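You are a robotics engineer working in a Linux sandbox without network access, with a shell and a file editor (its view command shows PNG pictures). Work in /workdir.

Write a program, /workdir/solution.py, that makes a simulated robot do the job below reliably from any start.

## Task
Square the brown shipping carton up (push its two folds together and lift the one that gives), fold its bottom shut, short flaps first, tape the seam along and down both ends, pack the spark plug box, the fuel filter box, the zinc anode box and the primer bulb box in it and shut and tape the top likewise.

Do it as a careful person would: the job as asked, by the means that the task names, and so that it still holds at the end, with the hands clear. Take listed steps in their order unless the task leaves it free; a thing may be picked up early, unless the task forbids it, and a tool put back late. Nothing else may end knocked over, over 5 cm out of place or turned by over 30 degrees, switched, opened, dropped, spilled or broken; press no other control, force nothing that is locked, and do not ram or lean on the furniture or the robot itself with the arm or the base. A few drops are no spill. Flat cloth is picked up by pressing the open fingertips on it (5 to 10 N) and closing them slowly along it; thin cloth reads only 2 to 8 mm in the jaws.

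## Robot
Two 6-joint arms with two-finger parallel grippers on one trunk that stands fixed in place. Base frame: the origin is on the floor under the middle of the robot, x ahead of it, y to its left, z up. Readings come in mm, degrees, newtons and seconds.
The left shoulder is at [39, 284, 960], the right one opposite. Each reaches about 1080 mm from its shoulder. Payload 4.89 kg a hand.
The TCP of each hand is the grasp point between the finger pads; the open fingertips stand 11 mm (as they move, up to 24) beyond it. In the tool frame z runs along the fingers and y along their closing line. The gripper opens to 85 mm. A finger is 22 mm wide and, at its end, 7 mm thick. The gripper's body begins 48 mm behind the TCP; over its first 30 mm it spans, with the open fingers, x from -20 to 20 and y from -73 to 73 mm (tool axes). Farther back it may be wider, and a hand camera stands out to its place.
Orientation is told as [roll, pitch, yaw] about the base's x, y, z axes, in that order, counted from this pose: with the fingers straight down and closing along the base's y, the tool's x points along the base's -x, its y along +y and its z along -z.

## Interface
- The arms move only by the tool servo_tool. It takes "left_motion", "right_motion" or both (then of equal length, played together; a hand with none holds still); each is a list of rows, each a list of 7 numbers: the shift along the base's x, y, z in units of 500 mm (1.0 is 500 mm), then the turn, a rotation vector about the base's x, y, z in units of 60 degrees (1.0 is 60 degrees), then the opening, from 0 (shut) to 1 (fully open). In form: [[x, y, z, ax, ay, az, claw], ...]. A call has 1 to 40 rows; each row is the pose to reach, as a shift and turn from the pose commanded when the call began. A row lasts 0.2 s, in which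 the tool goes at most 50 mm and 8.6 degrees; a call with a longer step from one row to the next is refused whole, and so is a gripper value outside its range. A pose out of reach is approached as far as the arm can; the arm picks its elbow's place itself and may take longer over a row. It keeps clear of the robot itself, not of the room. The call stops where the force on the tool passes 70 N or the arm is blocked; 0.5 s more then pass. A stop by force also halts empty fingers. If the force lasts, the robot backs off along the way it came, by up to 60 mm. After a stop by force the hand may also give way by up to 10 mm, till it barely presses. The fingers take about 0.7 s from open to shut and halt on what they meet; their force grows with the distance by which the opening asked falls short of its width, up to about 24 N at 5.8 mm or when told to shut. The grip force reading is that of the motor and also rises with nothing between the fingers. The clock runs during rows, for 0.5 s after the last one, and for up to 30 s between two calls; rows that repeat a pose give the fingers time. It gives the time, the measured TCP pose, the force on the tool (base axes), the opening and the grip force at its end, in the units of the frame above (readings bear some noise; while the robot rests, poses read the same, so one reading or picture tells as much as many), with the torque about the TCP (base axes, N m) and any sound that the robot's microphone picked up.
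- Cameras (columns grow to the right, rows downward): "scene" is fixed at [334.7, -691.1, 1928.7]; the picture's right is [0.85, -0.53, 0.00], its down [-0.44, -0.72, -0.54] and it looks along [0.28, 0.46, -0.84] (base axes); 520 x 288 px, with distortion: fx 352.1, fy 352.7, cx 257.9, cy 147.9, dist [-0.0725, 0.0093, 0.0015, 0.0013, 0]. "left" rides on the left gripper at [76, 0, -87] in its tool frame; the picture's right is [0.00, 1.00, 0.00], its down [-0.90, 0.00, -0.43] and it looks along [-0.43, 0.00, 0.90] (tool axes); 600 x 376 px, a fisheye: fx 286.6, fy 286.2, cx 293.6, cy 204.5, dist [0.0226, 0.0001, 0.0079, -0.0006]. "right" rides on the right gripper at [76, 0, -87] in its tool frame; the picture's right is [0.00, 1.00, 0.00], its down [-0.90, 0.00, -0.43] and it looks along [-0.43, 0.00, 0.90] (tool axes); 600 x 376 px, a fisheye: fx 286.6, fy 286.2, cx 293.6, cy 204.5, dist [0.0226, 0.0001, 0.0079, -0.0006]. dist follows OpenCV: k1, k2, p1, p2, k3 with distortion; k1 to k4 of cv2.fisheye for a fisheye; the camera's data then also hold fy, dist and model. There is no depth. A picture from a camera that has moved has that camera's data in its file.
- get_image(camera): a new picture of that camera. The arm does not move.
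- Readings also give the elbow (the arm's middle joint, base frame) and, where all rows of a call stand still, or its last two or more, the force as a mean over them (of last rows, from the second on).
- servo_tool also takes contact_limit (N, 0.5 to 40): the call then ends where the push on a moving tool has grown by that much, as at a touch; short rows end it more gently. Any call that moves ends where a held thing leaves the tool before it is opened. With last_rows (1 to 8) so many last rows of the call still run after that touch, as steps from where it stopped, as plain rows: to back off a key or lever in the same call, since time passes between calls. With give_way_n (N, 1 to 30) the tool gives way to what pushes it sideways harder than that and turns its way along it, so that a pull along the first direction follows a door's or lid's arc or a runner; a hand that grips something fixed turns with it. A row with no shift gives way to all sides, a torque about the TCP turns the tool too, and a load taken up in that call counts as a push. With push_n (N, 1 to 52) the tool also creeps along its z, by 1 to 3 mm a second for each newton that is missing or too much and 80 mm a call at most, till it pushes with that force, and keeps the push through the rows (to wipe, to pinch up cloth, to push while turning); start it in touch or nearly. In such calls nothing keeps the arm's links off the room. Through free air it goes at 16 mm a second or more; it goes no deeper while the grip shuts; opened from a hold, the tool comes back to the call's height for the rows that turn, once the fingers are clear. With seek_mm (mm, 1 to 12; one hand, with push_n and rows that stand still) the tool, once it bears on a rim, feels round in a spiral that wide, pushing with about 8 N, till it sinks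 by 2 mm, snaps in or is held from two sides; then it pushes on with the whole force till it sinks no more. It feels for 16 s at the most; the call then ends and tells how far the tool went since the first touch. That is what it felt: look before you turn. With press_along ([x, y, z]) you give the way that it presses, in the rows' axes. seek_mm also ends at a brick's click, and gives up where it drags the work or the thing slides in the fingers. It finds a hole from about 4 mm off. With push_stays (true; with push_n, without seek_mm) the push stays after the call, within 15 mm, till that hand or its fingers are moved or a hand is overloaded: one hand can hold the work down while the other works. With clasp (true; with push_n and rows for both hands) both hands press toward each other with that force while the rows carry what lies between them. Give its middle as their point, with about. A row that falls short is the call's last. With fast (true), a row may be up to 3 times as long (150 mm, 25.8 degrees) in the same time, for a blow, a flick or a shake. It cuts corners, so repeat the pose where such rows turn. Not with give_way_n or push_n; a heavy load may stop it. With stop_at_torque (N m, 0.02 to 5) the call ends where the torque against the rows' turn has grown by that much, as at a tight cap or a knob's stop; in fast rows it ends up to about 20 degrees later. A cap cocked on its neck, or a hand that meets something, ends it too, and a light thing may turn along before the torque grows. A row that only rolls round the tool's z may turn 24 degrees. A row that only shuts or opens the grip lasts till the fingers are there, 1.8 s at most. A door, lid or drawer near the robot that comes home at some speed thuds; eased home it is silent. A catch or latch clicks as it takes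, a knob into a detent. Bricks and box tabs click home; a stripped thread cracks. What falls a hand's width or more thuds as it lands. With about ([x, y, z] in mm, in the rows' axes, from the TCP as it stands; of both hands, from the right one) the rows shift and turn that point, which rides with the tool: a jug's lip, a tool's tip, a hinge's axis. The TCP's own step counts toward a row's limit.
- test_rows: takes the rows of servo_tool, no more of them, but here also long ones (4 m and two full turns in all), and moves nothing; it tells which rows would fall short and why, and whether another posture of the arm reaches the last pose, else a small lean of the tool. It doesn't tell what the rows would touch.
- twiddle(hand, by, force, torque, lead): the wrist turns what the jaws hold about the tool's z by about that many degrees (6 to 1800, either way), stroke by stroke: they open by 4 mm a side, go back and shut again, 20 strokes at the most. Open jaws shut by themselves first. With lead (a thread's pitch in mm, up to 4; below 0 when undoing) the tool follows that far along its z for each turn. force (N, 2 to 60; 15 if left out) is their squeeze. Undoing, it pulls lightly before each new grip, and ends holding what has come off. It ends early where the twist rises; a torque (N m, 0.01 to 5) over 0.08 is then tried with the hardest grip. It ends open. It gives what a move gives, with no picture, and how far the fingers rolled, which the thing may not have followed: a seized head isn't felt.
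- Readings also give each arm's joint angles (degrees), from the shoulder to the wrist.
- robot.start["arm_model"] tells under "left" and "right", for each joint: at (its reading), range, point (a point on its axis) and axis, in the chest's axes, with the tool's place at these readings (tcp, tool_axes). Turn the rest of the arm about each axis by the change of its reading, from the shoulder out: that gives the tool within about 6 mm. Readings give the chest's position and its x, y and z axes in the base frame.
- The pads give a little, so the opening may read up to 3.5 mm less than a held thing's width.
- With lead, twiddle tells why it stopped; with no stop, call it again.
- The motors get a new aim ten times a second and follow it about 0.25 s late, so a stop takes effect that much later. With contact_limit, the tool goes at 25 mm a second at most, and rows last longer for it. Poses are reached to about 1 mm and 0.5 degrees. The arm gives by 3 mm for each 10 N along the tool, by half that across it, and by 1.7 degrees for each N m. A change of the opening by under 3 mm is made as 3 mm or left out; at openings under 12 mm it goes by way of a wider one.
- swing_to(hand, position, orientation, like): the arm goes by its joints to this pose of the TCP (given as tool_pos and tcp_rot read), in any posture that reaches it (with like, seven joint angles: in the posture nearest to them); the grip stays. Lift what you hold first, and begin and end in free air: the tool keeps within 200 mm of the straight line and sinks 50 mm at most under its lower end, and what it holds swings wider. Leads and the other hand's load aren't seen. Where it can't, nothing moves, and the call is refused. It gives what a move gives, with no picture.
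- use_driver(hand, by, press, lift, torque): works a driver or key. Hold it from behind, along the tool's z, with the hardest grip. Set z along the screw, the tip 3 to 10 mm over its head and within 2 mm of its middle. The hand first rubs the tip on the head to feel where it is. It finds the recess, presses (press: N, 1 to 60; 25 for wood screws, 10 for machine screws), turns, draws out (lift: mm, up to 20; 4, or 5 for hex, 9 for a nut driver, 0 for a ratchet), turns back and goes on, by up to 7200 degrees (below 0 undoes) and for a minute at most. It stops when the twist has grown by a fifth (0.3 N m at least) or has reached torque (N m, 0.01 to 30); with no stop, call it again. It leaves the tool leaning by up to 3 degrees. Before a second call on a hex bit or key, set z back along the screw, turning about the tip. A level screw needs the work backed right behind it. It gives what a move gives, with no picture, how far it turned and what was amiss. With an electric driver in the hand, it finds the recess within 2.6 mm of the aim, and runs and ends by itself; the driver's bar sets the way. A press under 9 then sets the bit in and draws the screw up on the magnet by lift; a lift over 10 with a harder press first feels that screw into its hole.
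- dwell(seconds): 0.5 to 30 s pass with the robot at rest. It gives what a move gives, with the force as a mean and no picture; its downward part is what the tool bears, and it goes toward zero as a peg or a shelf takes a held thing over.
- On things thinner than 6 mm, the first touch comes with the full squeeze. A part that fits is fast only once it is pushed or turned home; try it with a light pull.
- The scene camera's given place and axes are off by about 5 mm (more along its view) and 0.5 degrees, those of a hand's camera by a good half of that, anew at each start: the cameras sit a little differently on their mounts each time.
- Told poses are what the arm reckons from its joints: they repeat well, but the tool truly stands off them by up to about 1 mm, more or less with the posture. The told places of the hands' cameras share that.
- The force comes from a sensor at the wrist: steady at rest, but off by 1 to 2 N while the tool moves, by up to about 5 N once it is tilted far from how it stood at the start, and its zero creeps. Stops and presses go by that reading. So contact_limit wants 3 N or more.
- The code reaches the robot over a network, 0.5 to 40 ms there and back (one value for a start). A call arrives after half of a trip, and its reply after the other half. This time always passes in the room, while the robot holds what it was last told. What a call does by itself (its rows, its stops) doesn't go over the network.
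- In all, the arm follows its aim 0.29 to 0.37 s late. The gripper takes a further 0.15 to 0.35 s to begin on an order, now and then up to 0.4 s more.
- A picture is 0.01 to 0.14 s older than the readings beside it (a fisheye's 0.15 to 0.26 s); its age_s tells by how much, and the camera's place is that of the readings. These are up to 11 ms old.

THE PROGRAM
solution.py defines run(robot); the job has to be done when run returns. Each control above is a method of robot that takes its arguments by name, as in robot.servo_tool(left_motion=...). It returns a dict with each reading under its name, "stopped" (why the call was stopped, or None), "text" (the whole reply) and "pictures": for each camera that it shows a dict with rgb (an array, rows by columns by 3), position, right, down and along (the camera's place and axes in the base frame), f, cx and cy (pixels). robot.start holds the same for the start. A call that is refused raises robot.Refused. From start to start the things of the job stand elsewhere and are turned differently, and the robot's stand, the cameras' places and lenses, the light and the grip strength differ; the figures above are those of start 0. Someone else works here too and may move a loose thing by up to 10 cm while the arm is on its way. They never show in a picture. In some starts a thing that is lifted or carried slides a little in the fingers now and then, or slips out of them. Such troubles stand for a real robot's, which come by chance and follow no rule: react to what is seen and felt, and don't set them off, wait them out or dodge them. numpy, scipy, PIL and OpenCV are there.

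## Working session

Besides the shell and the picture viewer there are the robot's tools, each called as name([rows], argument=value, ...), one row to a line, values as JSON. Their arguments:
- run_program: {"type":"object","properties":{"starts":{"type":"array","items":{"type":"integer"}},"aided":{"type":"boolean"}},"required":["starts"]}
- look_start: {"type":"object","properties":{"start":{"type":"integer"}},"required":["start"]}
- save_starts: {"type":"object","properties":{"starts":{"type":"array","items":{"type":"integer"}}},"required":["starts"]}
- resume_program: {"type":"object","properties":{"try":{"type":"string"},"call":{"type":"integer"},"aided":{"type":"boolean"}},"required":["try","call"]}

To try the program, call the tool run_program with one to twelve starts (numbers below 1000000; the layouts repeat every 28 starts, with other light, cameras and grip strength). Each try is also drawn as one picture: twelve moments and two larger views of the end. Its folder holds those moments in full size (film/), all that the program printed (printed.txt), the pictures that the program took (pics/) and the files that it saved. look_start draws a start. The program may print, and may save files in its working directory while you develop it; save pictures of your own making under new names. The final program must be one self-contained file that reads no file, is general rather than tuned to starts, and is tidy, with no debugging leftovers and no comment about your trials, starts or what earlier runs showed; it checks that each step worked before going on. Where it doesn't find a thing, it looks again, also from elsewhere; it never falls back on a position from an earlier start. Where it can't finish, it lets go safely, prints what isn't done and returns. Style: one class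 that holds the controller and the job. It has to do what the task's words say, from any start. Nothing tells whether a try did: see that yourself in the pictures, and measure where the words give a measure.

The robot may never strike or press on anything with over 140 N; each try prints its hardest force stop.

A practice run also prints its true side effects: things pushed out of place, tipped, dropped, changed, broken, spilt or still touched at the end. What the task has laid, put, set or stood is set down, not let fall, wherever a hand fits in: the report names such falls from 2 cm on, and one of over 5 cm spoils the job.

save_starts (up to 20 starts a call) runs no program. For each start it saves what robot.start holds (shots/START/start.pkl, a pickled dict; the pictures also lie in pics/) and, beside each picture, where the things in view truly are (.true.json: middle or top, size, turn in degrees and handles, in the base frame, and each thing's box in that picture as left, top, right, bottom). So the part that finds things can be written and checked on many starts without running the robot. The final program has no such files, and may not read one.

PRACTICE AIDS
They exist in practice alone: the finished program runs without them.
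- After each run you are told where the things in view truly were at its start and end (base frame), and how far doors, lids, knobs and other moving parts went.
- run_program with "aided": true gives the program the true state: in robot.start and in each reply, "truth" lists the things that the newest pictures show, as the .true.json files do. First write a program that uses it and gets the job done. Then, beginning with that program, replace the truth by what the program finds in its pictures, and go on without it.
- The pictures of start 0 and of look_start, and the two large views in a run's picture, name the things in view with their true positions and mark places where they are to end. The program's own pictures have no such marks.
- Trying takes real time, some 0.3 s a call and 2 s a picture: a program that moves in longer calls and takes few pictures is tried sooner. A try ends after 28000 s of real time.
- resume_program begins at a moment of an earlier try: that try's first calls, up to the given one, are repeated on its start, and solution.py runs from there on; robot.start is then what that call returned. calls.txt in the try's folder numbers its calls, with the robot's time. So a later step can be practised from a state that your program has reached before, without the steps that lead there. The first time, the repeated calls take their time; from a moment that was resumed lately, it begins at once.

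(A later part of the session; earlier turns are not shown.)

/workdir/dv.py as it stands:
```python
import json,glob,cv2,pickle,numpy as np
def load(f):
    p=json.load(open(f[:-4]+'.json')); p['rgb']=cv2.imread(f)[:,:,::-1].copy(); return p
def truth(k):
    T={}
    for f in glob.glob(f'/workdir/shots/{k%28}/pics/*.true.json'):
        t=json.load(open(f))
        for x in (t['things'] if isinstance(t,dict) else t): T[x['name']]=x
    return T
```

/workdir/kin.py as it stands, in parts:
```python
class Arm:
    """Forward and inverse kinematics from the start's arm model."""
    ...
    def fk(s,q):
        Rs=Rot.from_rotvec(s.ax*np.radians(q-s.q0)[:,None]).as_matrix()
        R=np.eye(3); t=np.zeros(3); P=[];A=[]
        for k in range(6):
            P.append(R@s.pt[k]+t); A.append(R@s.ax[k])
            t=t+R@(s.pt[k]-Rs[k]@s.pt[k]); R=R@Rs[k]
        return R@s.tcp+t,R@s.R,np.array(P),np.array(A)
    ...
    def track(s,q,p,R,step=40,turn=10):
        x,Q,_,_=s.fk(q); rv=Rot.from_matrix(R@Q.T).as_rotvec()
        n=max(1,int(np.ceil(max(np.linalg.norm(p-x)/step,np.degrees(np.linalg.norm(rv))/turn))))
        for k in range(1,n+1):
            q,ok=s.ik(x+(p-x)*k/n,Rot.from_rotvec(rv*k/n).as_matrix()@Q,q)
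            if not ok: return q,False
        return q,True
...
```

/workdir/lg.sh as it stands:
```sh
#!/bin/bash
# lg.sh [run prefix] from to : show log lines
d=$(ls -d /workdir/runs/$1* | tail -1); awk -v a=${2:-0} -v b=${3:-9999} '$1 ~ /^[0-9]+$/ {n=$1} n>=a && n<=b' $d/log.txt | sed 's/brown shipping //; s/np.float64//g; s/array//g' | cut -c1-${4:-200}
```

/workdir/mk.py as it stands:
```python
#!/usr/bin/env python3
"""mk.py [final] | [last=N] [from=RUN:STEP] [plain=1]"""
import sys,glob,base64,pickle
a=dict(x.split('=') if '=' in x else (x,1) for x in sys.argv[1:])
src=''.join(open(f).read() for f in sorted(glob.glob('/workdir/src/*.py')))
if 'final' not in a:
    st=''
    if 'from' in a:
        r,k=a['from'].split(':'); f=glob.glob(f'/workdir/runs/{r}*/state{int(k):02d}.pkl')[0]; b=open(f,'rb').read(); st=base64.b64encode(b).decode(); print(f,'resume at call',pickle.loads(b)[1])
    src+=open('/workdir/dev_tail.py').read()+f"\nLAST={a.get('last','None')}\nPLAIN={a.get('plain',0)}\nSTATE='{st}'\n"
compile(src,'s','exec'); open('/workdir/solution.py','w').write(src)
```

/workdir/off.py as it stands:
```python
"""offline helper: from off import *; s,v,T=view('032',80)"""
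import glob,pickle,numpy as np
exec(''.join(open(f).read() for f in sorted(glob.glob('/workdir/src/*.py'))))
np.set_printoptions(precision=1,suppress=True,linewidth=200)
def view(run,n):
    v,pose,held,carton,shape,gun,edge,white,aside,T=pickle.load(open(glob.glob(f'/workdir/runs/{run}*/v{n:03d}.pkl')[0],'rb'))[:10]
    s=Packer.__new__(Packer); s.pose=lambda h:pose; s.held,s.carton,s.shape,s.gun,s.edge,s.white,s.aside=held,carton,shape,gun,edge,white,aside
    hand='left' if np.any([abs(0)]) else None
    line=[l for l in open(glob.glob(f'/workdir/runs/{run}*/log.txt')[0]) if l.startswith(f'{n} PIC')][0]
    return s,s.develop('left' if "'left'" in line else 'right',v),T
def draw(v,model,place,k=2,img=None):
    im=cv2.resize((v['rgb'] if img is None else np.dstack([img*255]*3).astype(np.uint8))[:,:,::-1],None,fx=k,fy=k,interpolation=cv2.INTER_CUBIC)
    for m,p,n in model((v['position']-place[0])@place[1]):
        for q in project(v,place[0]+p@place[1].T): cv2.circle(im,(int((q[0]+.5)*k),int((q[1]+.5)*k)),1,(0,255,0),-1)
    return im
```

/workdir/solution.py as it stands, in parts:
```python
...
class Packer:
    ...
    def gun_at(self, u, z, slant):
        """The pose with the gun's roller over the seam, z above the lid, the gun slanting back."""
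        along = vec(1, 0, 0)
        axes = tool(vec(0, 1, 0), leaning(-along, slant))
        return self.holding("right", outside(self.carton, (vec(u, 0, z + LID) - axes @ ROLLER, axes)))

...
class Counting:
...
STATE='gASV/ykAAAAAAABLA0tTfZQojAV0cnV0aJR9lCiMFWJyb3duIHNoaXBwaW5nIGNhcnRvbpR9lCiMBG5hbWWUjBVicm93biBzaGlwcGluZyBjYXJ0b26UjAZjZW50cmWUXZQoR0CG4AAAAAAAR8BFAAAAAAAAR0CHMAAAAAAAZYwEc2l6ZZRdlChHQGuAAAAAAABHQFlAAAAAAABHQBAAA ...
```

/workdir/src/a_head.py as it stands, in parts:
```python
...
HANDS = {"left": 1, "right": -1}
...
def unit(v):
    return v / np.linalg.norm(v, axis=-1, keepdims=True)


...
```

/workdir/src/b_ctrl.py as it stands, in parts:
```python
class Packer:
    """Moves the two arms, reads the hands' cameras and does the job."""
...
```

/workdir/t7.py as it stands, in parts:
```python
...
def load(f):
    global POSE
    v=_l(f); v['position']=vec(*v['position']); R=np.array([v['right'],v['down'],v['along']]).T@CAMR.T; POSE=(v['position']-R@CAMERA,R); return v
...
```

```bash
cd /workdir && ./lg.sh 034 84 180 200 | grep -v "^  File\|^    [a-z]" | awk 'NR<12 || NR>28'
```

```text
84 t181 locate_carton:802>travel:378 L 627,400,1185 F 0.3,0.1,-0.6 g85 R 653,-53,1184 F -0.6,0.1,-0.4 g85 | 732,-42,742 -90.0 0 W77 B0,-0,0,0 T0,-0,0,0  
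85 PIC ['right'] locate_carton:804>search:545
   carton (([735.7, -63.4, 818.5]), (90.1)) expected [735.5 -53.3 818.5] 732,-42,742 -90.0 0 W77 B0,-0,0,0 T0,-0,0,0
86 t185 carry:835>travel:378 L 729,113,963 F 1.8,1.0,-0.7 g55 R 730,-240,962 F -1.8,-0.6,-2.5 g55 | 732,-42,742 -90.0 0 W77 B0,-0,0,0 T0,-0,0,0  
87 t187 go:1134>carry:836 L 730,114,823 F 1.9,1.1,-0.6 g55 R 730,-240,822 F -1.4,-1.0,-2.8 g55 | 732,-42,742 -90.0 0 W77 B0,-0,0,0 T0,-0,0,0  
88 t189 carry:838>sweep:823 L 730,71,823 F 1.7,16.0,-0.6 g56 R 730,-198,823 F -1.5,-15.1,-2.8 g56 | 732,-42,742 -90.0 0 W90 B0,-0,0,0 T0,-0,0,0  
89 t194 carry:842>sweep:823 L 723,-16,881 F -1.2,11.6,1.6 g56 R 728,-284,882 F 1.2,-16.5,-1.2 g56 | 732,-42,742 -90.0 0 W90 B0,-0,0,0 T0,-0,0,0  
90 t196 carry:845>lower:363 L 723,-15,870 F -1.0,-0.9,1.7 g55 R 728,-285,870 F 1.6,-4.1,-2.4 g56 | 732,-42,742 -90.0 0 W89 B0,-0,0,0 T0,-0,0,0  STOP stopped in row 7 (left hand): the force on the tool
91 t200 carry:847>sweep:823 L 722,23,1010 F -0.6,-3.0,1.5 g55 R 727,-322,1010 F 0.9,-1.8,-1.4 g55 | 732,-42,742 -90.0 0 W90 B0,-0,0,0 T0,-0,0,0  
92 t203 locate_carton:802>travel:378 L 628,400,1184 F 0.5,0.4,-0.7 g85 R 637,-150,1185 F -1.0,-0.3,-0.6 g85 | 732,-42,742 -90.0 0 W90 B0,-0,0,0 T0,-0,0,0  
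93 PIC ['right'] locate_carton:804>search:545
103 t228 go:1134>fold_shut:889 L 652,-30,979 F 1.2,0.3,-0.2 g43 R 789,-213,973 F -0.5,-0.3,-0.2 g85 | 677,-194,866 -54.0 90 W89 B0,-0,0,0 T0,-0,0,0  
104 t232 go:1134>fold_shut:891 L 694,-85,942 F -0.4,2.8,4.0 g43 R 753,-164,932 F -0.7,-0.7,3.6 g86 | 675,-193,866 -54.0 90 W90 B85,80,0,0 T0,-0,0,1  
105 t233 go:1134>fold_shut:894 L 694,-85,942 F 0.1,1.8,3.7 g43 R 740,-148,932 F 0.6,-1.8,2.5 g85 | 675,-193,866 -54.0 90 W90 B86,84,0,0 T0,-0,-0,1  
106 t235 go:1134>fold_shut:895 L 694,-85,940 F 1.4,0.4,-0.1 g43 R 740,-147,923 F -1.2,-1.8,5.3 g86 | 675,-193,866 -54.0 90 W90 B92,92,0,0 T0,-0,-0,1  
107 t237 go:1134>fold_shut:897 L 715,14,1025 F 1.7,0.2,-0.5 g43 R 740,-147,923 F -0.6,-1.5,4.5 g86 | 675,-192,866 -54.0 90 W90 B92,92,0,0 T0,-0,-0,1  
108 t238 go:1134>fold_shut:898 L 748,-30,974 F 1.6,0.9,-0.7 g43 R 740,-147,923 F -1.1,-1.4,4.7 g86 | 675,-192,866 -54.0 90 W90 B92,92,0,0 T0,-0,-0,1  
109 t240 fold_shut:899>grip:359 L 748,-31,974 F 0.9,0.1,-0.8 g4 R 740,-147,923 F -0.6,-1.2,4.2 g86 | 675,-192,866 -54.0 90 W90 B92,92,0,-0 T0,-0,-0,1  
110 t243 go:1134>fold_shut:902 L 715,-54,958 F 2.9,3.2,3.4 g4 R 740,-147,923 F -1.3,-1.2,4.1 g85 | 675,-192,866 -54.0 90 W90 B92,93,0,44 T0,-0,0,1  
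111 t244 go:1134>fold_shut:903 L 715,-55,958 F 2.4,3.0,3.3 g4 R 735,-150,1003 F -0.1,0.2,-0.8 g85 | 675,-192,866 -54.0 90 W90 B87,86,0,44 T0,-0,0,0  
112 t245 go:1134>fold_shut:904 L 708,-60,947 F 2.5,2.9,1.4 g4 R 736,-150,1004 F -0.4,-0.3,-0.2 g85 | 675,-193,866 -54.0 90 W90 B88,88,0,59 T0,-0,1,0  
113 t246 go:1134>fold_shut:905 L 707,-60,946 F 1.7,2.1,2.0 g4 R 788,-136,1000 F -0.6,-0.3,-0.2 g85 | 674,-193,866 -54.0 90 W90 B88,88,0,59 T0,-0,1,0  
114 t248 go:1134>fold_shut:906 L 707,-60,946 F 1.5,2.4,2.0 g4 R 788,-136,955 F -0.6,-0.3,0.3 g85 | 674,-193,866 -54.0 90 W90 B88,88,0,59 T0,-0,1,0  
115 t249 go:1134>fold_shut:907 L 644,-42,970 F 1.9,2.3,-1.3 g26 R 789,-136,958 F 1.6,0.1,3.6 g85 | 672,-194,866 -54.0 90 W90 B87,87,0,52 T0,-0,1,-1  
116 t251 go:1134>fold_shut:908 L 644,-42,971 F 1.7,2.6,-1.2 g26 R 782,-140,935 F -0.6,-0.4,6.1 g86 | 673,-193,866 -54.0 90 W90 B89,89,0,83 T0,-0,1,0  
117 t252 fold_shut:909>press:372 L 644,-42,971 F 1.8,2.5,-1.3 g26 R 782,-141,931 F -1.4,-0.2,6.6 g86 | 674,-193,866 -54.0 90 W90 B90,90,0,87 T0,-0,1,1  
118 t253 fold_shut:909>press:372 L 644,-42,971 F 1.8,2.2,-1.1 g26 R 783,-140,929 F -1.3,1.2,11.1 g86 | 674,-193,866 -54.0 90 W90 B90,90,0,90 T0,-0,1,1  
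119 t254 fold_shut:909>press:372 L 644,-42,971 F 1.9,2.2,-1.1 g26 R 783,-140,929 F -2.1,0.6,14.2 g86 | 674,-193,866 -54.0 90 W90 B90,90,0,90 T0,-0,1,1  
120 t255 fold_shut:909>press:372 L 644,-42,971 F 1.8,2.3,-1.5 g26 R 783,-140,929 F -2.5,0.7,15.9 g86 | 674,-193,866 -54.0 90 W90 B90,90,0,90 T0,-0,1,1  
121 t259 go:1134>fold_shut:911 L 646,-125,1059 F 1.3,0.3,-0.4 g50 R 783,-140,929 F -0.4,0.4,16.3 g86 | 674,-193,866 -54.0 90 W90 B90,90,0,90 T0,-0,0,1  
122 t264 go:1134>fold_shut:913 L 696,-89,950 F 2.3,-0.1,5.0 g51 R 783,-140,929 F -1.0,0.4,15.6 g86 | 674,-192,866 -54.0 90 W90 B90,90,80,90 T0,-0,0,1  
123 t266 go:1134>fold_shut:914 L 696,-88,942 F 1.5,-0.4,7.2 g49 R 783,-140,929 F -1.1,0.5,15.7 g86 | 674,-192,866 -54.0 90 W90 B90,90,89,90 T0,-0,0,1  
124 t267 go:1134>fold_shut:915 L 696,-88,942 F 1.3,0.3,7.7 g50 R 782,-141,1048 F -0.4,-0.3,-0.3 g85 | 674,-192,866 -54.0 90 W90 B90,90,89,90 T0,-0,1,1  
125 t268 fold_shut:916>press:372 L 697,-88,942 F 0.3,0.9,9.5 g50 R 782,-141,1048 F -0.4,0.0,0.2 g85 | 674,-192,866 -54.0 90 W90 B90,90,90,90 T0,-0,1,1  
126 t269 fold_shut:916>press:372 L 697,-88,942 F 0.3,1.0,10.9 g50 R 782,-141,1048 F -0.5,-0.3,-0.1 g85 | 674,-192,866 -54.0 90 W90 B90,90,90,90 T0,-0,1,1  
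127 t272 fold_shut:918>travel:378 L 697,-88,942 F 0.7,1.1,11.1 g50 R 657,-247,1185 F -0.6,0.2,-0.3 g85 | 674,-192,866 -54.0 90 W90 B90,90,90,90 T0,-0,1,1  
128 PIC ['right'] go:1134>fold_shut:919
   carton None expected [ 739.8 -147.9  865.5] 674,-192,866 -54.0 90 W90 B90,90,90,90 T0,-0,1,1
== step 6 call 128 t 271.6
-- take the gun
129 t278 pick_gun:936>travel:378 L 697,-88,942 F 1.0,1.0,11.0 g50 R 745,-481,900 F -1.7,0.6,-1.6 g51 | 674,-192,866 -54.0 90 W90 B90,90,90,90 T0,-0,1,1  
130 PIC ['right'] go:1134>pick_gun:937
131 t280 go:1134>pick_gun:940 L 697,-88,942 F 0.5,1.7,11.4 g50 R 739,-481,820 F -2.0,0.6,-1.8 g51 | 674,-192,866 -54.0 90 W90 B90,90,90,90 T0,-0,1,1  
132 t282 go:1134>pick_gun:941 L 697,-88,942 F 0.8,1.3,11.3 g50 R 739,-482,770 F -1.4,0.4,-1.4 g51 | 674,-192,866 -54.0 90 W90 B90,90,90,90 T0,-0,1,1  
133 t284 pick_gun:943>grip:359 L 697,-88,942 F 1.0,1.0,11.0 g50 R 739,-482,770 F -0.4,-0.2,-0.1 g22 | 674,-192,866 -54.0 90 W90 B90,90,90,90 T0,-0,1,1  
134 PIC ['right'] pick_gun:947>hub_in_hand:953
135 t286 go:1134>pick_gun:948 L 697,-88,942 F 0.8,1.3,11.4 g50 R 739,-481,849 F -1.3,0.2,-6.2 g22 | 674,-192,866 -54.0 90 W90 B90,90,90,90 T0,-0,1,1  
136 t290 go:1134>pick_gun:949 L 697,-88,942 F 0.5,1.2,11.4 g50 R 600,-500,1090 F -0.2,0.4,-4.6 g22 | 674,-192,866 -54.0 90 W90 B90,90,90,90 T0,-0,1,1  
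== step 7 call 136 t 289.6
-- tape the bottom
137 t297 go:1134>tape:1006 L 697,-88,942 F 0.7,1.3,11.1 g50 R 600,-500,1091 F -0.4,0.2,-4.2 g22 | 674,-192,866 -54.0 90 W90 B90,90,90,90 T0,-0,1,1  
138 t299 go:1134>tape:1008 L 697,-88,942 F 0.6,1.6,11.3 g50 R 599,-500,1090 F -1.6,1.1,-6.3 g22 | 674,-192,866 -54.0 90 W90 B90,90,90,90 T0,-0,1,1  
139 t301 go:1134>tape:1008 L 697,-88,942 F 0.8,1.1,11.1 g50 R 599,-500,1091 F -1.5,-0.2,-6.9 g22 | 674,-192,866 -54.0 90 W90 B90,90,90,90 T0,-0,1,1  
140 t303 go:1134>tape:1008 L 697,-88,942 F 0.8,1.4,11.2 g50 R 600,-499,1091 F -1.8,-0.1,-6.8 g22 | 674,-192,866 -54.0 90 W90 B90,90,90,90 T0,-0,1,1  
141 t305 go:1134>tape:1008 L 697,-88,942 F 0.7,1.2,11.2 g50 R 600,-500,1091 F -0.6,-0.8,-6.7 g22 | 674,-192,866 -54.0 90 W90 B90,90,90,90 T0,-0,1,1  
142 t308 go:1134>tape:1010 L 697,-88,942 F 2.4,-0.4,10.9 g50 R 908,-376,1002 F -1.5,-0.8,-6.7 g22 | 674,-192,866 -54.0 90 W90 B90,90,90,90 T0,-0,1,1  
143 PIC ['right'] check_gun:964>hub_in_hand:953
   gun angle 3.3 middle [ 900.2 -360.1  946.6] tilt 92.9 [898.0, -359.0, 945.0] 90
144 t310 tape:1032>roll:1022 L 697,-88,942 F 1.7,0.3,10.9 g50 R 893,-358,1008 F 1.3,-4.6,-6.4 g22 | 674,-192,866 -54.0 90 W90 B90,90,90,90 T0,-0,1,1  
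145 t311 tape:1033>roll:1022 L 697,-88,942 F 1.6,0.4,11.0 g50 R 893,-358,1008 F 1.2,-4.6,-6.3 g22 | 674,-192,866 -54.0 90 W90 B90,90,90,90 T0,-0,1,1  
146 t313 tape:1035>roll:1022 L 697,-88,942 F 1.7,0.2,11.1 g50 R 894,-359,1036 F 0.4,-4.0,-7.4 g22 | 674,-192,866 -54.0 90 W90 B90,90,90,90 T0,-0,1,1  
147 t315 tape:1035>roll:1022 L 697,-88,942 F 1.0,1.0,11.3 g50 R 893,-357,1062 F 0.9,-4.0,-7.1 g22 | 674,-192,867 -54.0 90 W90 B90,90,90,90 T0,-0,1,1  
148 PIC ['right'] check_gun:964>hub_in_hand:953
   gun angle 3.0 middle [ 884.  -345.  1006.6] tilt 89.9 [881.0, -344.0, 1004.0] 88
149 t316 round_corner:1030>roll:1022 L 697,-88,942 F 1.6,0.4,11.0 g50 R 893,-358,1065 F 1.2,-4.5,-5.8 g22 | 674,-192,866 -54.0 90 W90 B90,90,90,90 T0,-0,1,1 heard: rip 
150 t317 round_corner:1030>roll:1022 L 697,-88,942 F 1.8,0.4,11.1 g50 R 893,-356,1068 F 0.4,-3.8,-4.7 g22 | 674,-192,866 -54.0 90 W90 B90,90,90,90 T0,-0,1,1  
151 t318 round_corner:1030>roll:1022 L 697,-88,942 F 1.7,0.2,11.1 g50 R 892,-355,1069 F -0.6,-2.8,-5.5 g22 | 674,-192,866 -54.0 90 W90 B90,90,90,90 T0,-0,1,1  
152 t319 round_corner:1030>roll:1022 L 697,-88,942 F 1.7,0.2,11.3 g50 R 891,-353,1070 F -0.3,-3.0,-5.0 g22 | 674,-192,866 -54.0 90 W90 B90,90,90,90 T0,-0,1,1  
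153 t320 round_corner:1030>roll:1022 L 697,-88,942 F 1.6,0.6,11.1 g50 R 890,-352,1071 F 2.0,-6.0,-1.9 g22 | 674,-192,866 -54.0 90 W90 B90,90,90,90 T0,-0,1,1  
154 t321 round_corner:1030>roll:1022 L 697,-88,942 F 1.3,1.1,10.9 g50 R 888,-352,1073 F 4.1,-8.1,-1.2 g22 | 674,-192,866 -54.0 90 W90 B90,90,90,90 T0,-0,1,1  
155 t323 tape:1038>roll:1022 L 696,-87,941 F -1.8,5.5,11.4 g51 R 881,-343,1077 F 8.4,-13.4,3.4 g22 | 670,-186,866 -54.0 90 W90 B90,90,90,90 T0,-0,1,1  
156 PIC ['right'] check_gun:964>hub_in_hand:953
   gun angle 2.3 middle [ 872.3 -331.6 1021.5] tilt 89.9 [870.0, -330.0, 1018.0] 88
157 t325 tape:1041>roll:1022 L 696,-87,941 F -0.8,4.2,11.3 g50 R 817,-253,1113 F -0.9,-1.1,-6.1 g22 | 670,-187,866 -54.0 90 W90 B90,90,90,90 T0,-0,1,1  
158 PIC ['right'] check_gun:964>hub_in_hand:953
   gun angle 1.8 middle [ 817.3 -253.9 1056.7] tilt 89.7 [816.0, -253.0, 1053.0] 88
159 t327 tape:1041>roll:1022 L 696,-87,941 F -0.5,4.0,11.3 g50 R 752,-165,1131 F -1.4,-0.6,-5.9 g22 | 670,-187,866 -54.0 90 W90 B90,90,90,90 T0,-0,1,1 heard: snap, rip 
160 t328 tape:1042>hold_aside:996 L 716,-40,986 F 1.7,0.3,-0.7 g49 R 753,-165,1131 F -2.2,-0.4,-5.0 g22 | 670,-187,866 -54.0 90 W90 B90,90,90,90 T0,-0,1,1  STOP stopped in row 3 (left hand): the held 
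161 t329 tape:1042>hold_aside:996 L 716,-40,986 F 1.5,0.3,-0.7 g49 R 753,-166,1131 F -1.9,-0.3,-5.9 g22 | 670,-187,866 -54.0 90 W90 B90,90,90,90 T0,-0,1,1  
162 t333 tape:1042>hold_aside:996 L 783,-93,950 F 0.8,-1.3,0.8 g0 R 753,-166,1131 F -1.5,-0.2,-5.8 g22 | 670,-187,866 -54.0 90 W90 B90,90,90,90 T0,-0,1,1  
163 t335 tape:1042>hold_aside:999 L 783,-93,944 F -0.1,-1.5,5.5 g0 R 753,-166,1131 F -1.5,-0.2,-5.8 g22 | 670,-187,866 -54.0 90 W90 B90,90,90,90 T0,-0,1,1  
164 t336 hold_aside:1000>press:372 L 783,-93,943 F -0.7,-1.1,9.1 g0 R 753,-166,1131 F -1.4,-0.1,-5.7 g22 | 670,-187,866 -54.0 90 W90 B90,90,90,90 T0,-0,1,1  
165 t337 hold_aside:1000>press:372 L 783,-92,943 F -0.9,-0.7,11.1 g0 R 753,-166,1131 F -1.7,-0.2,-5.9 g22 | 670,-186,866 -54.0 90 W90 B90,90,90,90 T0,-0,1,1  
166 PIC ['right'] check_gun:964>hub_in_hand:953
   gun angle 1.6 middle [ 763.2 -180.2 1077.8] tilt 89.8 [763.0, -180.0, 1073.0] 88
167 t339 tape:1045>roll:1022 L 783,-92,943 F -0.4,-1.0,11.0 g0 R 693,-85,1130 F -0.9,0.0,-1.4 g22 | 670,-186,866 -54.0 90 W90 B90,90,90,90 T0,-0,1,1 heard: rip 
168 PIC ['right'] check_gun:964>hub_in_hand:953
   gun angle 1.3 middle [ 713.2 -113.3 1086.2] tilt 89.8 [714.0, -114.0, 1081.0] 89
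169 t341 tape:1045>roll:1022 L 783,-92,943 F -0.3,-1.0,10.9 g0 R 636,-7,1104 F -1.5,-0.1,-2.1 g22 | 670,-186,866 -54.0 90 W90 B90,90,90,90 T0,-0,1,1 heard: rip 
170 PIC ['right'] check_gun:964>hub_in_hand:953
   gun angle 0.7 middle [ 663.5  -45.6 1075.7] tilt 89.6 [666.0, -48.0, 1071.0] 89
171 t343 tape:1045>roll:1022 L 783,-92,943 F -0.1,-1.3,11.1 g0 R 603,37,1075 F -1.2,0.0,-1.0 g22 | 670,-186,866 -54.0 90 W90 B90,90,90,90 T0,-0,1,1 heard: rip 
Traceback (most recent call last):
RuntimeError: a hand can't get there
```

```bash
cd /workdir && python3 - <<'E'
from off import *
for n in (130,134,143,148,170):
    s,v,T=view('034',n); print(n,{k:x for k,x in T['red tape gun'].items() if k!='box'})
E
ls runs/034_start20/ runs/034_start20/film; tail -3 runs/034_start20/calls.txt | cut -c1-300; cat e2.py | head -80
```

```text
130 {'name': 'red tape gun', 'centre': [794.0, -456.0, 769.0], 'size': [307.0, 125.0, 58.0], 'yaw': 10.0, 'tilt': 0, 'foot_top_z': [740.0, 798.0], 'handles': [[705.0, -490.0, 769.0]]}
134 {'name': 'red tape gun', 'centre': [794.0, -455.0, 769.0], 'size': [307.0, 125.0, 58.0], 'yaw': 9.0, 'tilt': 0, 'foot_top_z': [740.0, 798.0], 'handles': [[704.0, -487.0, 769.0]]}
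143 {'name': 'red tape gun', 'centre': [898.0, -359.0, 945.0], 'size': [307.0, 125.0, 58.0], 'yaw': 125.0, 'tilt': 90, 'foot_top_z': [783.0, 1106.0], 'handles': [[920.0, -392.0, 1031.0]]}
148 {'name': 'red tape gun', 'centre': [881.0, -344.0, 1004.0], 'size': [307.0, 125.0, 58.0], 'yaw': 131.0, 'tilt': 88, 'foot_top_z': [841.0, 1168.0], 'handles': [[907.0, -371.0, 1092.0]]}
170 {'name': 'red tape gun', 'centre': [666.0, -48.0, 1071.0], 'size': [307.0, 125.0, 58.0], 'yaw': -55.0, 'tilt': 89, 'foot_top_z': [914.0, 1229.0], 'handles': [[624.0, 13.0, 1131.0]]}
runs/034_start20/:
calls.txt
film
film.png
log.txt
pics
printed.txt
solution.py
state03.pkl
state04.pkl
state05.pkl
state06.pkl
state07.pkl
v085.pkl
v093.pkl
v101.pkl
v128.pkl
v130.pkl
v134.pkl
v143.pkl
v148.pkl
v156.pkl
v158.pkl
v166.pkl
v168.pkl
v170.pkl

runs/034_start20/film:
00_103s.png
01_119s.png
02_131s.png
03_149s.png
04_170s.png
05_194s.png
06_207s.png
07_232s.png
08_259s.png
09_297s.png
10_313s.png
11_343s.png
169 341.3 s servo_tool
170 341.3 s get_image
171 343.1 s servo_tool
def run(robot):
    b=B(robot); b.claw['right']=0; b.claw['left']=.58
    c,az=V(761,-167,920.5),134.6; a=ax(az); s=ax(az+90); P=lambda u,z,v=0: c+a*u+ez*z+s*v
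    p,Q=b.pose('left'); b.mv('left',p-ez*2); g=calib(b)
    e=np.zeros(2); f=4.
    def C(ph):
        t=np.radians(ph); r=V(196*np.cos(t)-32*np.sin(t),196*np.sin(t)+32*np.cos(t)); return .3*np.eye(2)+4.7e-5*np.outer(r,r)
    def F(): d=b.force('right')-f0; return V(d@a,d[2])
    def roll(pts,tag=''):
        rows=[]
        for u,z,t,ph in pts:
            n=V(np.sin(np.radians(t)),np.cos(np.radians(t))); rows.append(g.at(P(*(V(u,z)+e-f*C(ph)@n)),ph,az))
        b.play({'right':rows+rows[-1:]})
        fn=F()@n; e[:]+=n*(n@C(ph)@n)*np.clip(fn-f,-3,6)*.7
        print(tag,V(u,z,t,ph),'F',F(),'e',e,b.last['right_grip_width'])
    def corner(sg,ts,ph):
        for t in ts: roll([(sg*108.5+17*np.sin(np.radians(t)),-5+17*np.cos(np.radians(t)),t,ph)])
    b.mv('right',*g.at(P(-145,-60),35,az),hold=2); f0=b.force('right')
    roll([(u,-60,-90,35) for u in (-140,-135,-130,-125.5)]); roll([(-125.5,-60,-90,35)])
    roll([(-125.5,z,-90,35) for z in range(-55,-29,5)]); roll([(-125.5,z,-90,35) for z in range(-25,-4,5)])
    corner(-1,range(-75,1,15),35)
    roll([(u,12,0,35) for u in (-104,-100,-95)])
    roll([(u,12,0,35-(u+90)*.35) for u in range(-90,-39,10)])
    roll([(u,12,0,35-(u+90)*.35) for u in range(-30,11,10)]); b.pic('left','t0')
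    up=b.cmd['left'][0]+ez*25
    while b.mv('left',up)['stopped']: pass
    le=np.radians(35); Q=frame(-ez*np.cos(le)-ax(85)*np.sin(le),-s)
    b.mv('left',b.cmd['left'][0]+ez*30-s*50+a*30)
    b.mv('left',*tip(P(10,50,-58),Q,0)); b.mv('left',*tip(P(10,10,-58),Q,0)); b.mv('left',*tip(P(10,-2,-58),Q,0),step=4,hold=2); b.st('side')
    for us in (range(15,41,5),range(45,71,5),range(75,101,5)): roll([(u,12,0,-(u-10)*60/90) for u in us])
    corner(1,range(0,91,15),-60)
    roll([(125.5,z,90,-60) for z in (-10,-15)]); roll([(125.5,z,90,-60) for z in range(-20,-41,5)]); roll([(125.5,z,90,-60) for z in range(-45,-61,5)]); b.pic('scene','t3')
    for ph in range(-55,-29,5): roll([(125.5,-60,90,ph)],'tilt')
    for k in (5,10,20,40): b.mv('right',*g.at(P(125.5+k,-60-k/2),-30,az),step=5); print('pull',k,F())
    b.mv('right',*g.at(P(220,-62),-50,az),step=10); print('off',F())
    b.mv('left',b.cmd['left'][0]+ez*100); b.pic('scene','t5'); b.pic('right','t6'); b.pic('left','t7'); b.st('end'); calib(b)
```

View /workdir/runs/034_start20/film.png

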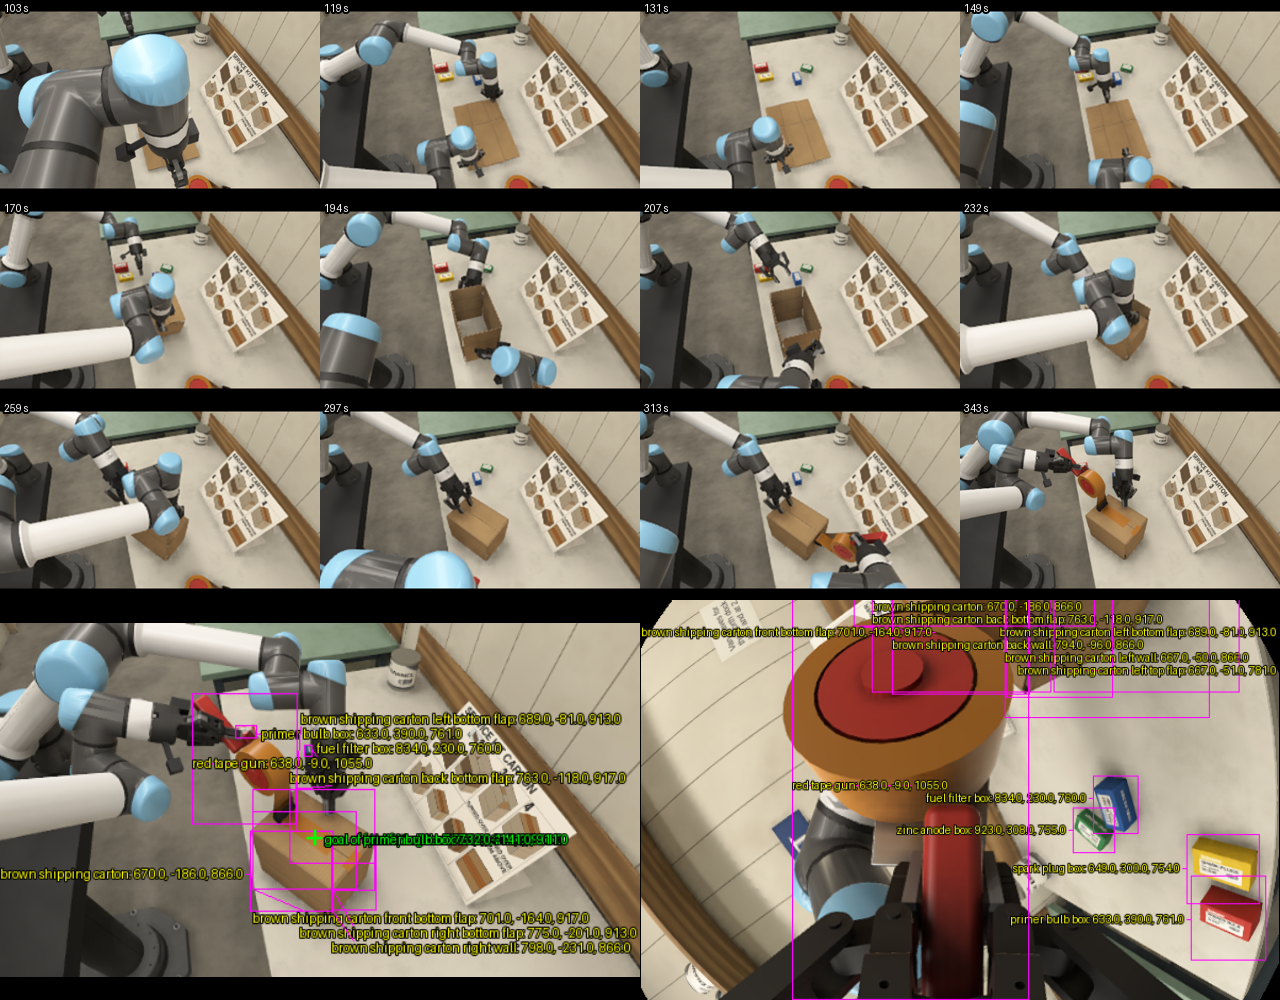

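```bash
cd /workdir && cat > p1.py <<'E'

class P(Dev):
    def test(s, hand, poses):
        start, axes, _ = s.aim[hand]
        rows=[[*((p - start) / 500).tolist(), *(Rotation.from_matrix(t @ axes.T).as_rotvec(degrees=True) / 60).tolist(), 0.] for p,t,o in poses]
        print(s.robot.test_rows(**{hand+'_motion':rows})['text'][:600])
def run(robot):
    k, n, d = pickle.loads(base64.b64decode(STATE))
    r = Counting(robot, 170); r.start = {**d.get('now', {}), **robot.start}
    s = P(r); now, aim = s.now, s.aim; s.__dict__.update(d); s.now = now; s.aim={h:(*aim[h][:2],0) for h in aim}
    for k in now:
        if 'joint' in k or 'elbow' in k: print(k, now[k])
    s.test('right',[s.gun_at(u,12,(10-u)/1.5) for u in range(75,101,5)]+[s.gun_at(125,z,-60) for z in (0,-30,-60)])
    s.test('right',[s.gun_at(u,12,-45) for u in range(75,126,10)]+[s.gun_at(125,z,-45) for z in (0,-30,-60)])
E
./mk.py from=034:7 plain=1 && cat p1.py >> solution.py
```

```text
/workdir/runs/034_start20/state07.pkl resume at call 136
```

resume_program(try="034_start20", call=169)

```text
start 20: the program ran to its end; ended at 335 s after 2 calls; force stops 0; side effects: kit carton back bottom is still touched; picture: runs/035_start20/film.png
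truly, at the start (base frame, mm): brown shipping carton middle [775.0, -45.0, 742.0], turned -90.0 degrees; spark plug box middle [653.0, 298.0, 754.0], turned 78.0 degrees; brown shipping carton inside top [730.0, -45.0, 818.0], turned -90.0 degrees; fuel filter box middle [782.0, 233.0, 760.0], turned -82.0 degrees; zinc anode box middle [946.0, 152.0, 755.0], turned -36.0 degrees; primer bulb box middle [643.0, 135.0, 761.0], turned 31.0 degrees; brown shipping carton back bottom flap middle [686.0, -195.0, 751.0], turned to 0.0 degrees (shut 90.0, open 0.0); brown shipping carton back wall middle [775.0, -195.0, 751.0], turned to 178.0 degrees (shut 90.0, open 0.0); brown shipping carton front bottom flap middle [686.0, -45.0, 742.0], turned to 0.0 degrees (shut 90.0, open 0.0); brown shipping carton left bottom flap middle [690.0, -10.0, 748.0], turned to 0.0 degrees (shut 90.0, open 0.0); brown shipping carton back top flap middle [864.0, -195.0, 751.0], turned to 0.0 degrees (shut 90.0, open 0.0); brown shipping carton left wall middle [775.0, -10.0, 748.0], turned to 2.0 degrees (shut 90.0, open 0.0); red tape gun middle [794.0, -456.0, 769.0], turned 10.0 degrees; brown shipping carton front top flap middle [864.0, -45.0, 742.0], turned to 0.0 degrees (shut 90.0, open 0.0); brown shipping carton left top flap middle [860.0, -10.0, 748.0], turned to 0.0 degrees (shut 90.0, open 0.0)
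truly, at the end (base frame, mm): brown shipping carton middle [674.0, -161.0, 866.0], turned -64.0 degrees; spark plug box middle [649.0, 300.0, 754.0], turned -180.0 degrees; brown shipping carton inside top [743.0, -127.0, 911.0], turned -64.0 degrees; fuel filter box middle [834.0, 230.0, 760.0], turned -90.0 degrees; zinc anode box middle [923.0, 308.0, 755.0], turned -36.0 degrees; primer bulb box middle [633.0, 390.0, 761.0], turned 180.0 degrees; brown shipping carton back bottom flap middle [780.0, -108.0, 932.0], turned to 67.8 degrees (shut 90.0, open 0.0); brown shipping carton back wall middle [812.0, -93.0, 866.0], turned to 90.2 degrees (shut 90.0, open 0.0); brown shipping carton right bottom flap middle [776.0, -193.0, 914.0], turned to 88.3 degrees (shut 90.0, open 0.0); brown shipping carton left bottom flap middle [710.0, -61.0, 914.0], turned to 88.2 degrees (shut 90.0, open 0.0); brown shipping carton front bottom flap middle [701.0, -148.0, 941.0], turned to 51.5 degrees (shut 90.0, open 0.0); brown shipping carton right wall middle [793.0, -227.0, 866.0], turned to 89.8 degrees (shut 90.0, open 0.0); brown shipping carton left wall middle [693.0, -27.0, 866.0], turned to 89.8 degrees (shut 90.0, open 0.0); brown shipping carton back top flap middle [811.0, -93.0, 778.0], turned to 0.7 degrees (shut 90.0, open 0.0); brown shipping carton right top flap middle [793.0, -227.0, 782.0], turned to -0.0 degrees (shut 90.0, open 0.0); brown shipping carton left top flap middle [693.0, -27.0, 782.0], turned to 0.3 degrees (shut 90.0, open 0.0)
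truly, parts that move: brown shipping carton back bottom flap turns from 90 (shut) to 0 (open) degrees: 0 at the start, -0.2 to 90.3 on the way, 67.8 at the end; brown shipping carton back wall turns from 90 (shut) to 0 (open) degrees: 178 at the start, 89.6 to 178 on the way, 90.2 at the end; brown shipping carton front bottom flap turns from 90 (shut) to 0 (open) degrees: 0 at the start, 0 to 90 on the way, 51.5 at the end; brown shipping carton left bottom flap turns from 90 (shut) to 0 (open) degrees: 0 at the start, 0 to 92.5 on the way, 88.2 at the end; brown shipping carton back top flap turns from 90 (shut) to 0 (open) degrees: 0 at the start, -1.2 to 1.1 on the way, 0.7 at the end; brown shipping carton left wall turns from 90 (shut) to 0 (open) degrees: 2 at the start, 2 to 90.4 on the way, 89.8 at the end; brown shipping carton front top flap turns from 90 (shut) to 0 (open) degrees: 0 at the start, 0 to 0 on the way, 0 at the end; brown shipping carton left top flap turns from 90 (shut) to 0 (open) degrees: 0 at the start, 0 to 0.4 on the way, 0.3 at the end
left_joint angles [18.3, 70.9, 0.0, 9.5, 75.2, 58.8, -157.0]
left_elbow [439.1, 287.0, 1099.0]
right_joint angles [34.4, 15.5, 0.0, 93.8, 115.7, 130.1, -5.7]
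right_elbow [150.0, -350.1, 1369.9]
left joints allow a turn about the tool's z of [150.0, -200.0]
right joints allow a turn about the tool's z of [180.0, -170.0]
right hand would fall short: row 5, 6, 7, 8, 9 (row 5: the arm would meet the other arm; short by 14.0 mm and 3.0 degrees; no clear posture reaches the last pose from here; it does with the tool turned by [-6.0, -27.0, -11.0] degrees about the base axes)
right hand would fall short: row 9 (row 9: the arm would meet the other arm; short by 16.0 mm and 0.0 degrees; no clear posture reaches the last pose from here; it does with the tool turned by [-2.0, 15.0, -2.0] degrees about the base axes)
```

```bash
cd /workdir && cat kin.py; python3 - <<'E'
import pickle,numpy as np
np.set_printoptions(precision=1,suppress=True,linewidth=200)
s=pickle.load(open('/workdir/shots/20/start.pkl','rb'))
for h in ('left','right'):
    print(h); 
    for k,v in s['arm_model'][h].items(): print('  ',k,np.round(v,2).tolist())
E
```

```text
class Arm:
    """Forward and inverse kinematics from the start's arm model."""
    def __init__(s,start,h):
        m=start['arm_model'][h]; idx=[0,1,3,4,5,6]
        C=np.array(start['chest axes'],float).T; c=V(*start['chest position'])
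        s.q0=V(*m['at'])[idx]; s.lim=np.array(m['range'],float)[idx]
        s.pt=np.array(m['point'],float)[idx]@C.T+c
        s.ax=np.array([unit(a) for a in np.array(m['axis'],float)[idx]@C.T])
        s.tcp=C@V(*m['tcp'])+c; s.R=Rot.from_matrix(C@np.array(m['tool_axes'],float).T).as_matrix()
    def fk(s,q):
        Rs=Rot.from_rotvec(s.ax*np.radians(q-s.q0)[:,None]).as_matrix()
        R=np.eye(3); t=np.zeros(3); P=[];A=[]
        for k in range(6):
            P.append(R@s.pt[k]+t); A.append(R@s.ax[k])
            t=t+R@(s.pt[k]-Rs[k]@s.pt[k]); R=R@Rs[k]
        return R@s.tcp+t,R@s.R,np.array(P),np.array(A)
    def ik(s,p,R,q,it=30):
        q=np.array(q,float)
        for _ in range(it):
            x,Q,P,A=s.fk(q)
            e=np.r_[p-x,300*Rot.from_matrix(R@Q.T).as_rotvec()]
            if np.linalg.norm(e)<0.3: return q,True
            J=np.vstack([np.cross(A,x-P).T,300*A.T])
            d=np.degrees(np.linalg.solve(J.T@J+25*np.eye(6),J.T@e))
            q=np.clip(q+d*min(1,20/np.abs(d).max()),s.lim[:,0],s.lim[:,1])
        return q,False
    def track(s,q,p,R,step=40,turn=10):
        x,Q,_,_=s.fk(q); rv=Rot.from_matrix(R@Q.T).as_rotvec()
        n=max(1,int(np.ceil(max(np.linalg.norm(p-x)/step,np.degrees(np.linalg.norm(rv))/turn))))
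        for k in range(1,n+1):
            q,ok=s.ik(x+(p-x)*k/n,Rot.from_rotvec(rv*k/n).as_matrix()@Q,q)
            if not ok: return q,False
        return q,True
CAMP=V(76,0,-87); CAMR=np.array([[0,1,0],[-.9026,0,-.4304],[-.4304,0,.9026]]).T
def lookat(target,az,el,dist,spin=0):
    along=V(np.cos(np.radians(el))*np.cos(np.radians(az)),np.cos(np.radians(el))*np.sin(np.radians(az)),-np.sin(np.radians(el)))
    right=V(-np.sin(np.radians(az)),np.cos(np.radians(az)),0)
    right=rot(along,spin)@right
    Rc=np.column_stack([right,np.cross(along,right),along]); R=Rot.from_matrix(Rc@CAMR.T).as_matrix()
    return np.array(target,float)-along*dist-R@CAMP,R
ROLLER=V(141,-50,0)
left
   at [-10.35, 14.24, 0.0, 88.33, 102.57, 89.99, -10.35]
   range [[-170.0, 170.0], [-95.0, 112.0], [0.0, 0.0], [2.0, 164.0], [-66.0, 273.0], [-170.0, 170.0], [-175.0, 175.0]]
   point [[60.0, 420.0, 0.0], [84.8, 284.2, 0.0], [84.8, 284.2, 0.0], [164.1, 431.9, 411.9], [540.5, 500.6, 326.7], [563.3, 375.7, 326.7], [661.7, 393.6, 226.7]]
   axis [[0.0, 0.0, -1.0], [-0.18, 0.98, 0.0], [0.0, 0.0, 0.0], [-0.18, 0.98, 0.0], [0.18, -0.98, 0.0], [0.98, 0.18, 0.0], [-0.0, 0.0, 1.0]]Traceback (most recent call last):
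  File "<stdin>", line 6, in <module>
    return _wrapfunc(a, 'round', decimals=decimals, out=out)
    return _wrapit(obj, method, *args, **kwds)
    result = getattr(arr, method)(*args, **kwds)
numpy._core._exceptions._UFuncOutputCastingError: Cannot cast ufunc 'multiply' output from dtype('float64') to dtype('bool') with casting rule 'same_kind'
```

```bash
cd /workdir && cat > arm2.py <<'E'
from off import *
from scipy.spatial.transform import Rotation as Rot
V=vec
exec(open('kin.py').read().split('CAMP=')[0])
ST=pickle.load(open('/workdir/shots/20/start.pkl','rb'))
ARM={h:Arm(ST,h) for h in HANDS}
def caps(h,q):
    x,Q,P,A=ARM[h].fk(q); n=A[1]*np.sign((P[0]-P[1])@A[1])
    eu=P[2]-131*n; w3=x-242*Q[:,2]; d=unit(w3-P[4])
    return {'sh':(P[0],P[1]-20*n,60),'up':(P[1],eu,52),'el':(eu-20*n,P[2],58),'fo':(P[2],P[3],40),'w1':(P[3]+10*n,P[4],42),'w2':(P[4]-20*d,w3,42),'w3':(w3-20*Q[:,2],x-90*Q[:,2],42),
      'cam':(x+Q@(40,0,-95),x+Q@(76,0,-95),28),'fin':(x-60*Q[:,2],x,30)}
t=np.linspace(0,1,14)[:,None]
def dist(a,b):
    return np.linalg.norm((a[0]+t*(a[1]-a[0]))[:,None]-(b[0]+t*(b[1]-b[0]))[None],axis=2).min()-a[2]-b[2]
def clear(ql,qr):
    L,R=caps('left',ql),caps('right',qr)
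    return min((round(dist(L[i],R[j])),i,j) for i in L for j in R)
def packer(run,k):
    s=Packer.__new__(Packer); s.__dict__.update(pickle.load(open(glob.glob(f'runs/{run}*/state{k:02d}.pkl')[0],'rb'))[2]); return s
if __name__=='__main__':
    s=packer('034',7)
    ql=V(18.3,70.9,9.5,75.2,58.8,-157); qr=V(34.4,15.5,93.8,115.7,130.1,-5.7)
    print(ARM['left'].fk(ql)[0],ARM['right'].fk(qr)[0],clear(ql,qr))
    for way in ([s.gun_at(u,12,(10-u)/1.5) for u in range(75,101,5)]+[s.gun_at(125,z,-60) for z in (0,-30,-60)],[s.gun_at(u,12,-45) for u in range(75,126,10)]+[s.gun_at(125,z,-45) for z in (0,-30,-60)]):
        q=qr
        for k,p in enumerate(way):
            q,ok=ARM['right'].track(q,*p[:2]); print(k+1,ok,p[0],q,clear(ql,q))
E
python3 arm2.py
```

```text
[803.6 -99.4 949.2] [ 570.4  -97.1 1067.1] (108, 'el', 'w3')
1 True [ 629.7    2.3 1096.5] [ 34.9  20.8 103.  178.1 117.9 -34.6] (73, 'w2', 'fin')
2 True [ 621.2   13.9 1089.8] [ 37.2  22.6 102.8 180.6 121.7 -36.3] (63, 'el', 'w2')
3 True [ 612.9   25.1 1082.5] [ 39.3  24.7 102.4 183.2 125.4 -38.1] (42, 'el', 'w2')
4 True [ 604.9   36.1 1074.7] [ 41.4  26.9 101.9 186.  128.9 -40.2] (21, 'el', 'w3')
5 True [ 597.2   46.6 1066.4] [ 43.3  29.4 101.2 188.9 132.3 -42.5] (-1, 'el', 'w3')
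6 True [ 589.7   56.7 1057.7] [ 45.1  31.9 100.3 192.  135.5 -45.1] (-22, 'el', 'w3')
7 True [ 574.9   76.9 1045.7] [ 47.6  33.7  99.2 191.3 137.7 -43.3] (-45, 'el', 'w3')
8 True [ 574.9   76.9 1015.7] [ 47.6  36.6 100.  194.9 137.7 -43.3] (-47, 'el', 'w3')
9 True [574.9  76.9 985.7] [ 47.6  39.7 100.4 198.4 137.7 -43.3] (-34, 'el', 'w3')
1 True [ 626.9    6.1 1093.2] [ 35.8  21.6 103.  179.5 119.6 -35.6] (75, 'el', 'w2')
2 True [ 620.9   14.2 1093.2] [ 36.8  21.8 102.6 179.  120.5 -34.9] (68, 'el', 'w2')
3 True [ 615.    22.2 1093.2] [ 37.9  22.  102.2 178.5 121.3 -34.2] (62, 'el', 'w2')
4 True [ 609.1   30.3 1093.2] [ 39.   22.3 101.8 177.9 122.2 -33.4] (56, 'el', 'w2')
5 True [ 603.2   38.4 1093.2] [ 40.   22.5 101.4 177.3 123.  -32.7] (48, 'el', 'w3')
6 True [ 597.3   46.4 1093.2] [ 41.   22.8 100.9 176.7 123.9 -32. ] (40, 'el', 'w3')
7 True [ 597.3   46.4 1081.2] [ 41.   23.7 101.6 178.3 123.9 -32. ] (33, 'el', 'w3')
8 True [ 597.3   46.4 1051.2] [ 41.   26.2 103.2 182.4 123.9 -32. ] (18, 'el', 'w3')
9 True [ 597.3   46.4 1021.2] [ 41.   29.  104.4 186.4 123.9 -32. ] (7, 'el', 'w3')
```

```bash
cd /workdir && cat t9.py | head -40; grep -n "ASKEW" src/*.py
```

```text
from dv import *
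for k in range(28):
    T=truth(k)
    g=lambda n: '%4d,%4d,%4d'%(*T[n]['centre'][:2],T[n].get('yaw',999)) if n in T else '   -           '
    others=[n for n in T if 'carton' not in n and ' box' not in n and 'gun' not in n]
    print('%2d'%k,'bw',g('brown shipping carton back wall'),'gun',g('red tape gun'),'|',*[g(n+' box')+' ' for n in('spark plug','fuel filter','zinc anode','primer bulb')],others)
T=truth(20)
for n,t in T.items(): print(n,{k:v for k,v in t.items() if k not in('name','box')})
src/a_head.py:32:SQUARE, ASKEW = 91.0, 125.0         # the seam's headings for rolling over and for taping
src/d_job.py:283:        middle[0] += 20 * (azimuth == ASKEW)
src/d_job.py:426:                         self.gun_aloft(ASKEW + 100),
src/d_job.py:457:        aloft = self.gun_aloft(ASKEW + 100)
src/d_job.py:517:                ("turn the carton for taping", lambda: self.carry(ASKEW, STANDING)),
src/d_job.py:525:                ("turn the carton for taping", lambda: self.carry(ASKEW, UPRIGHT)),
```

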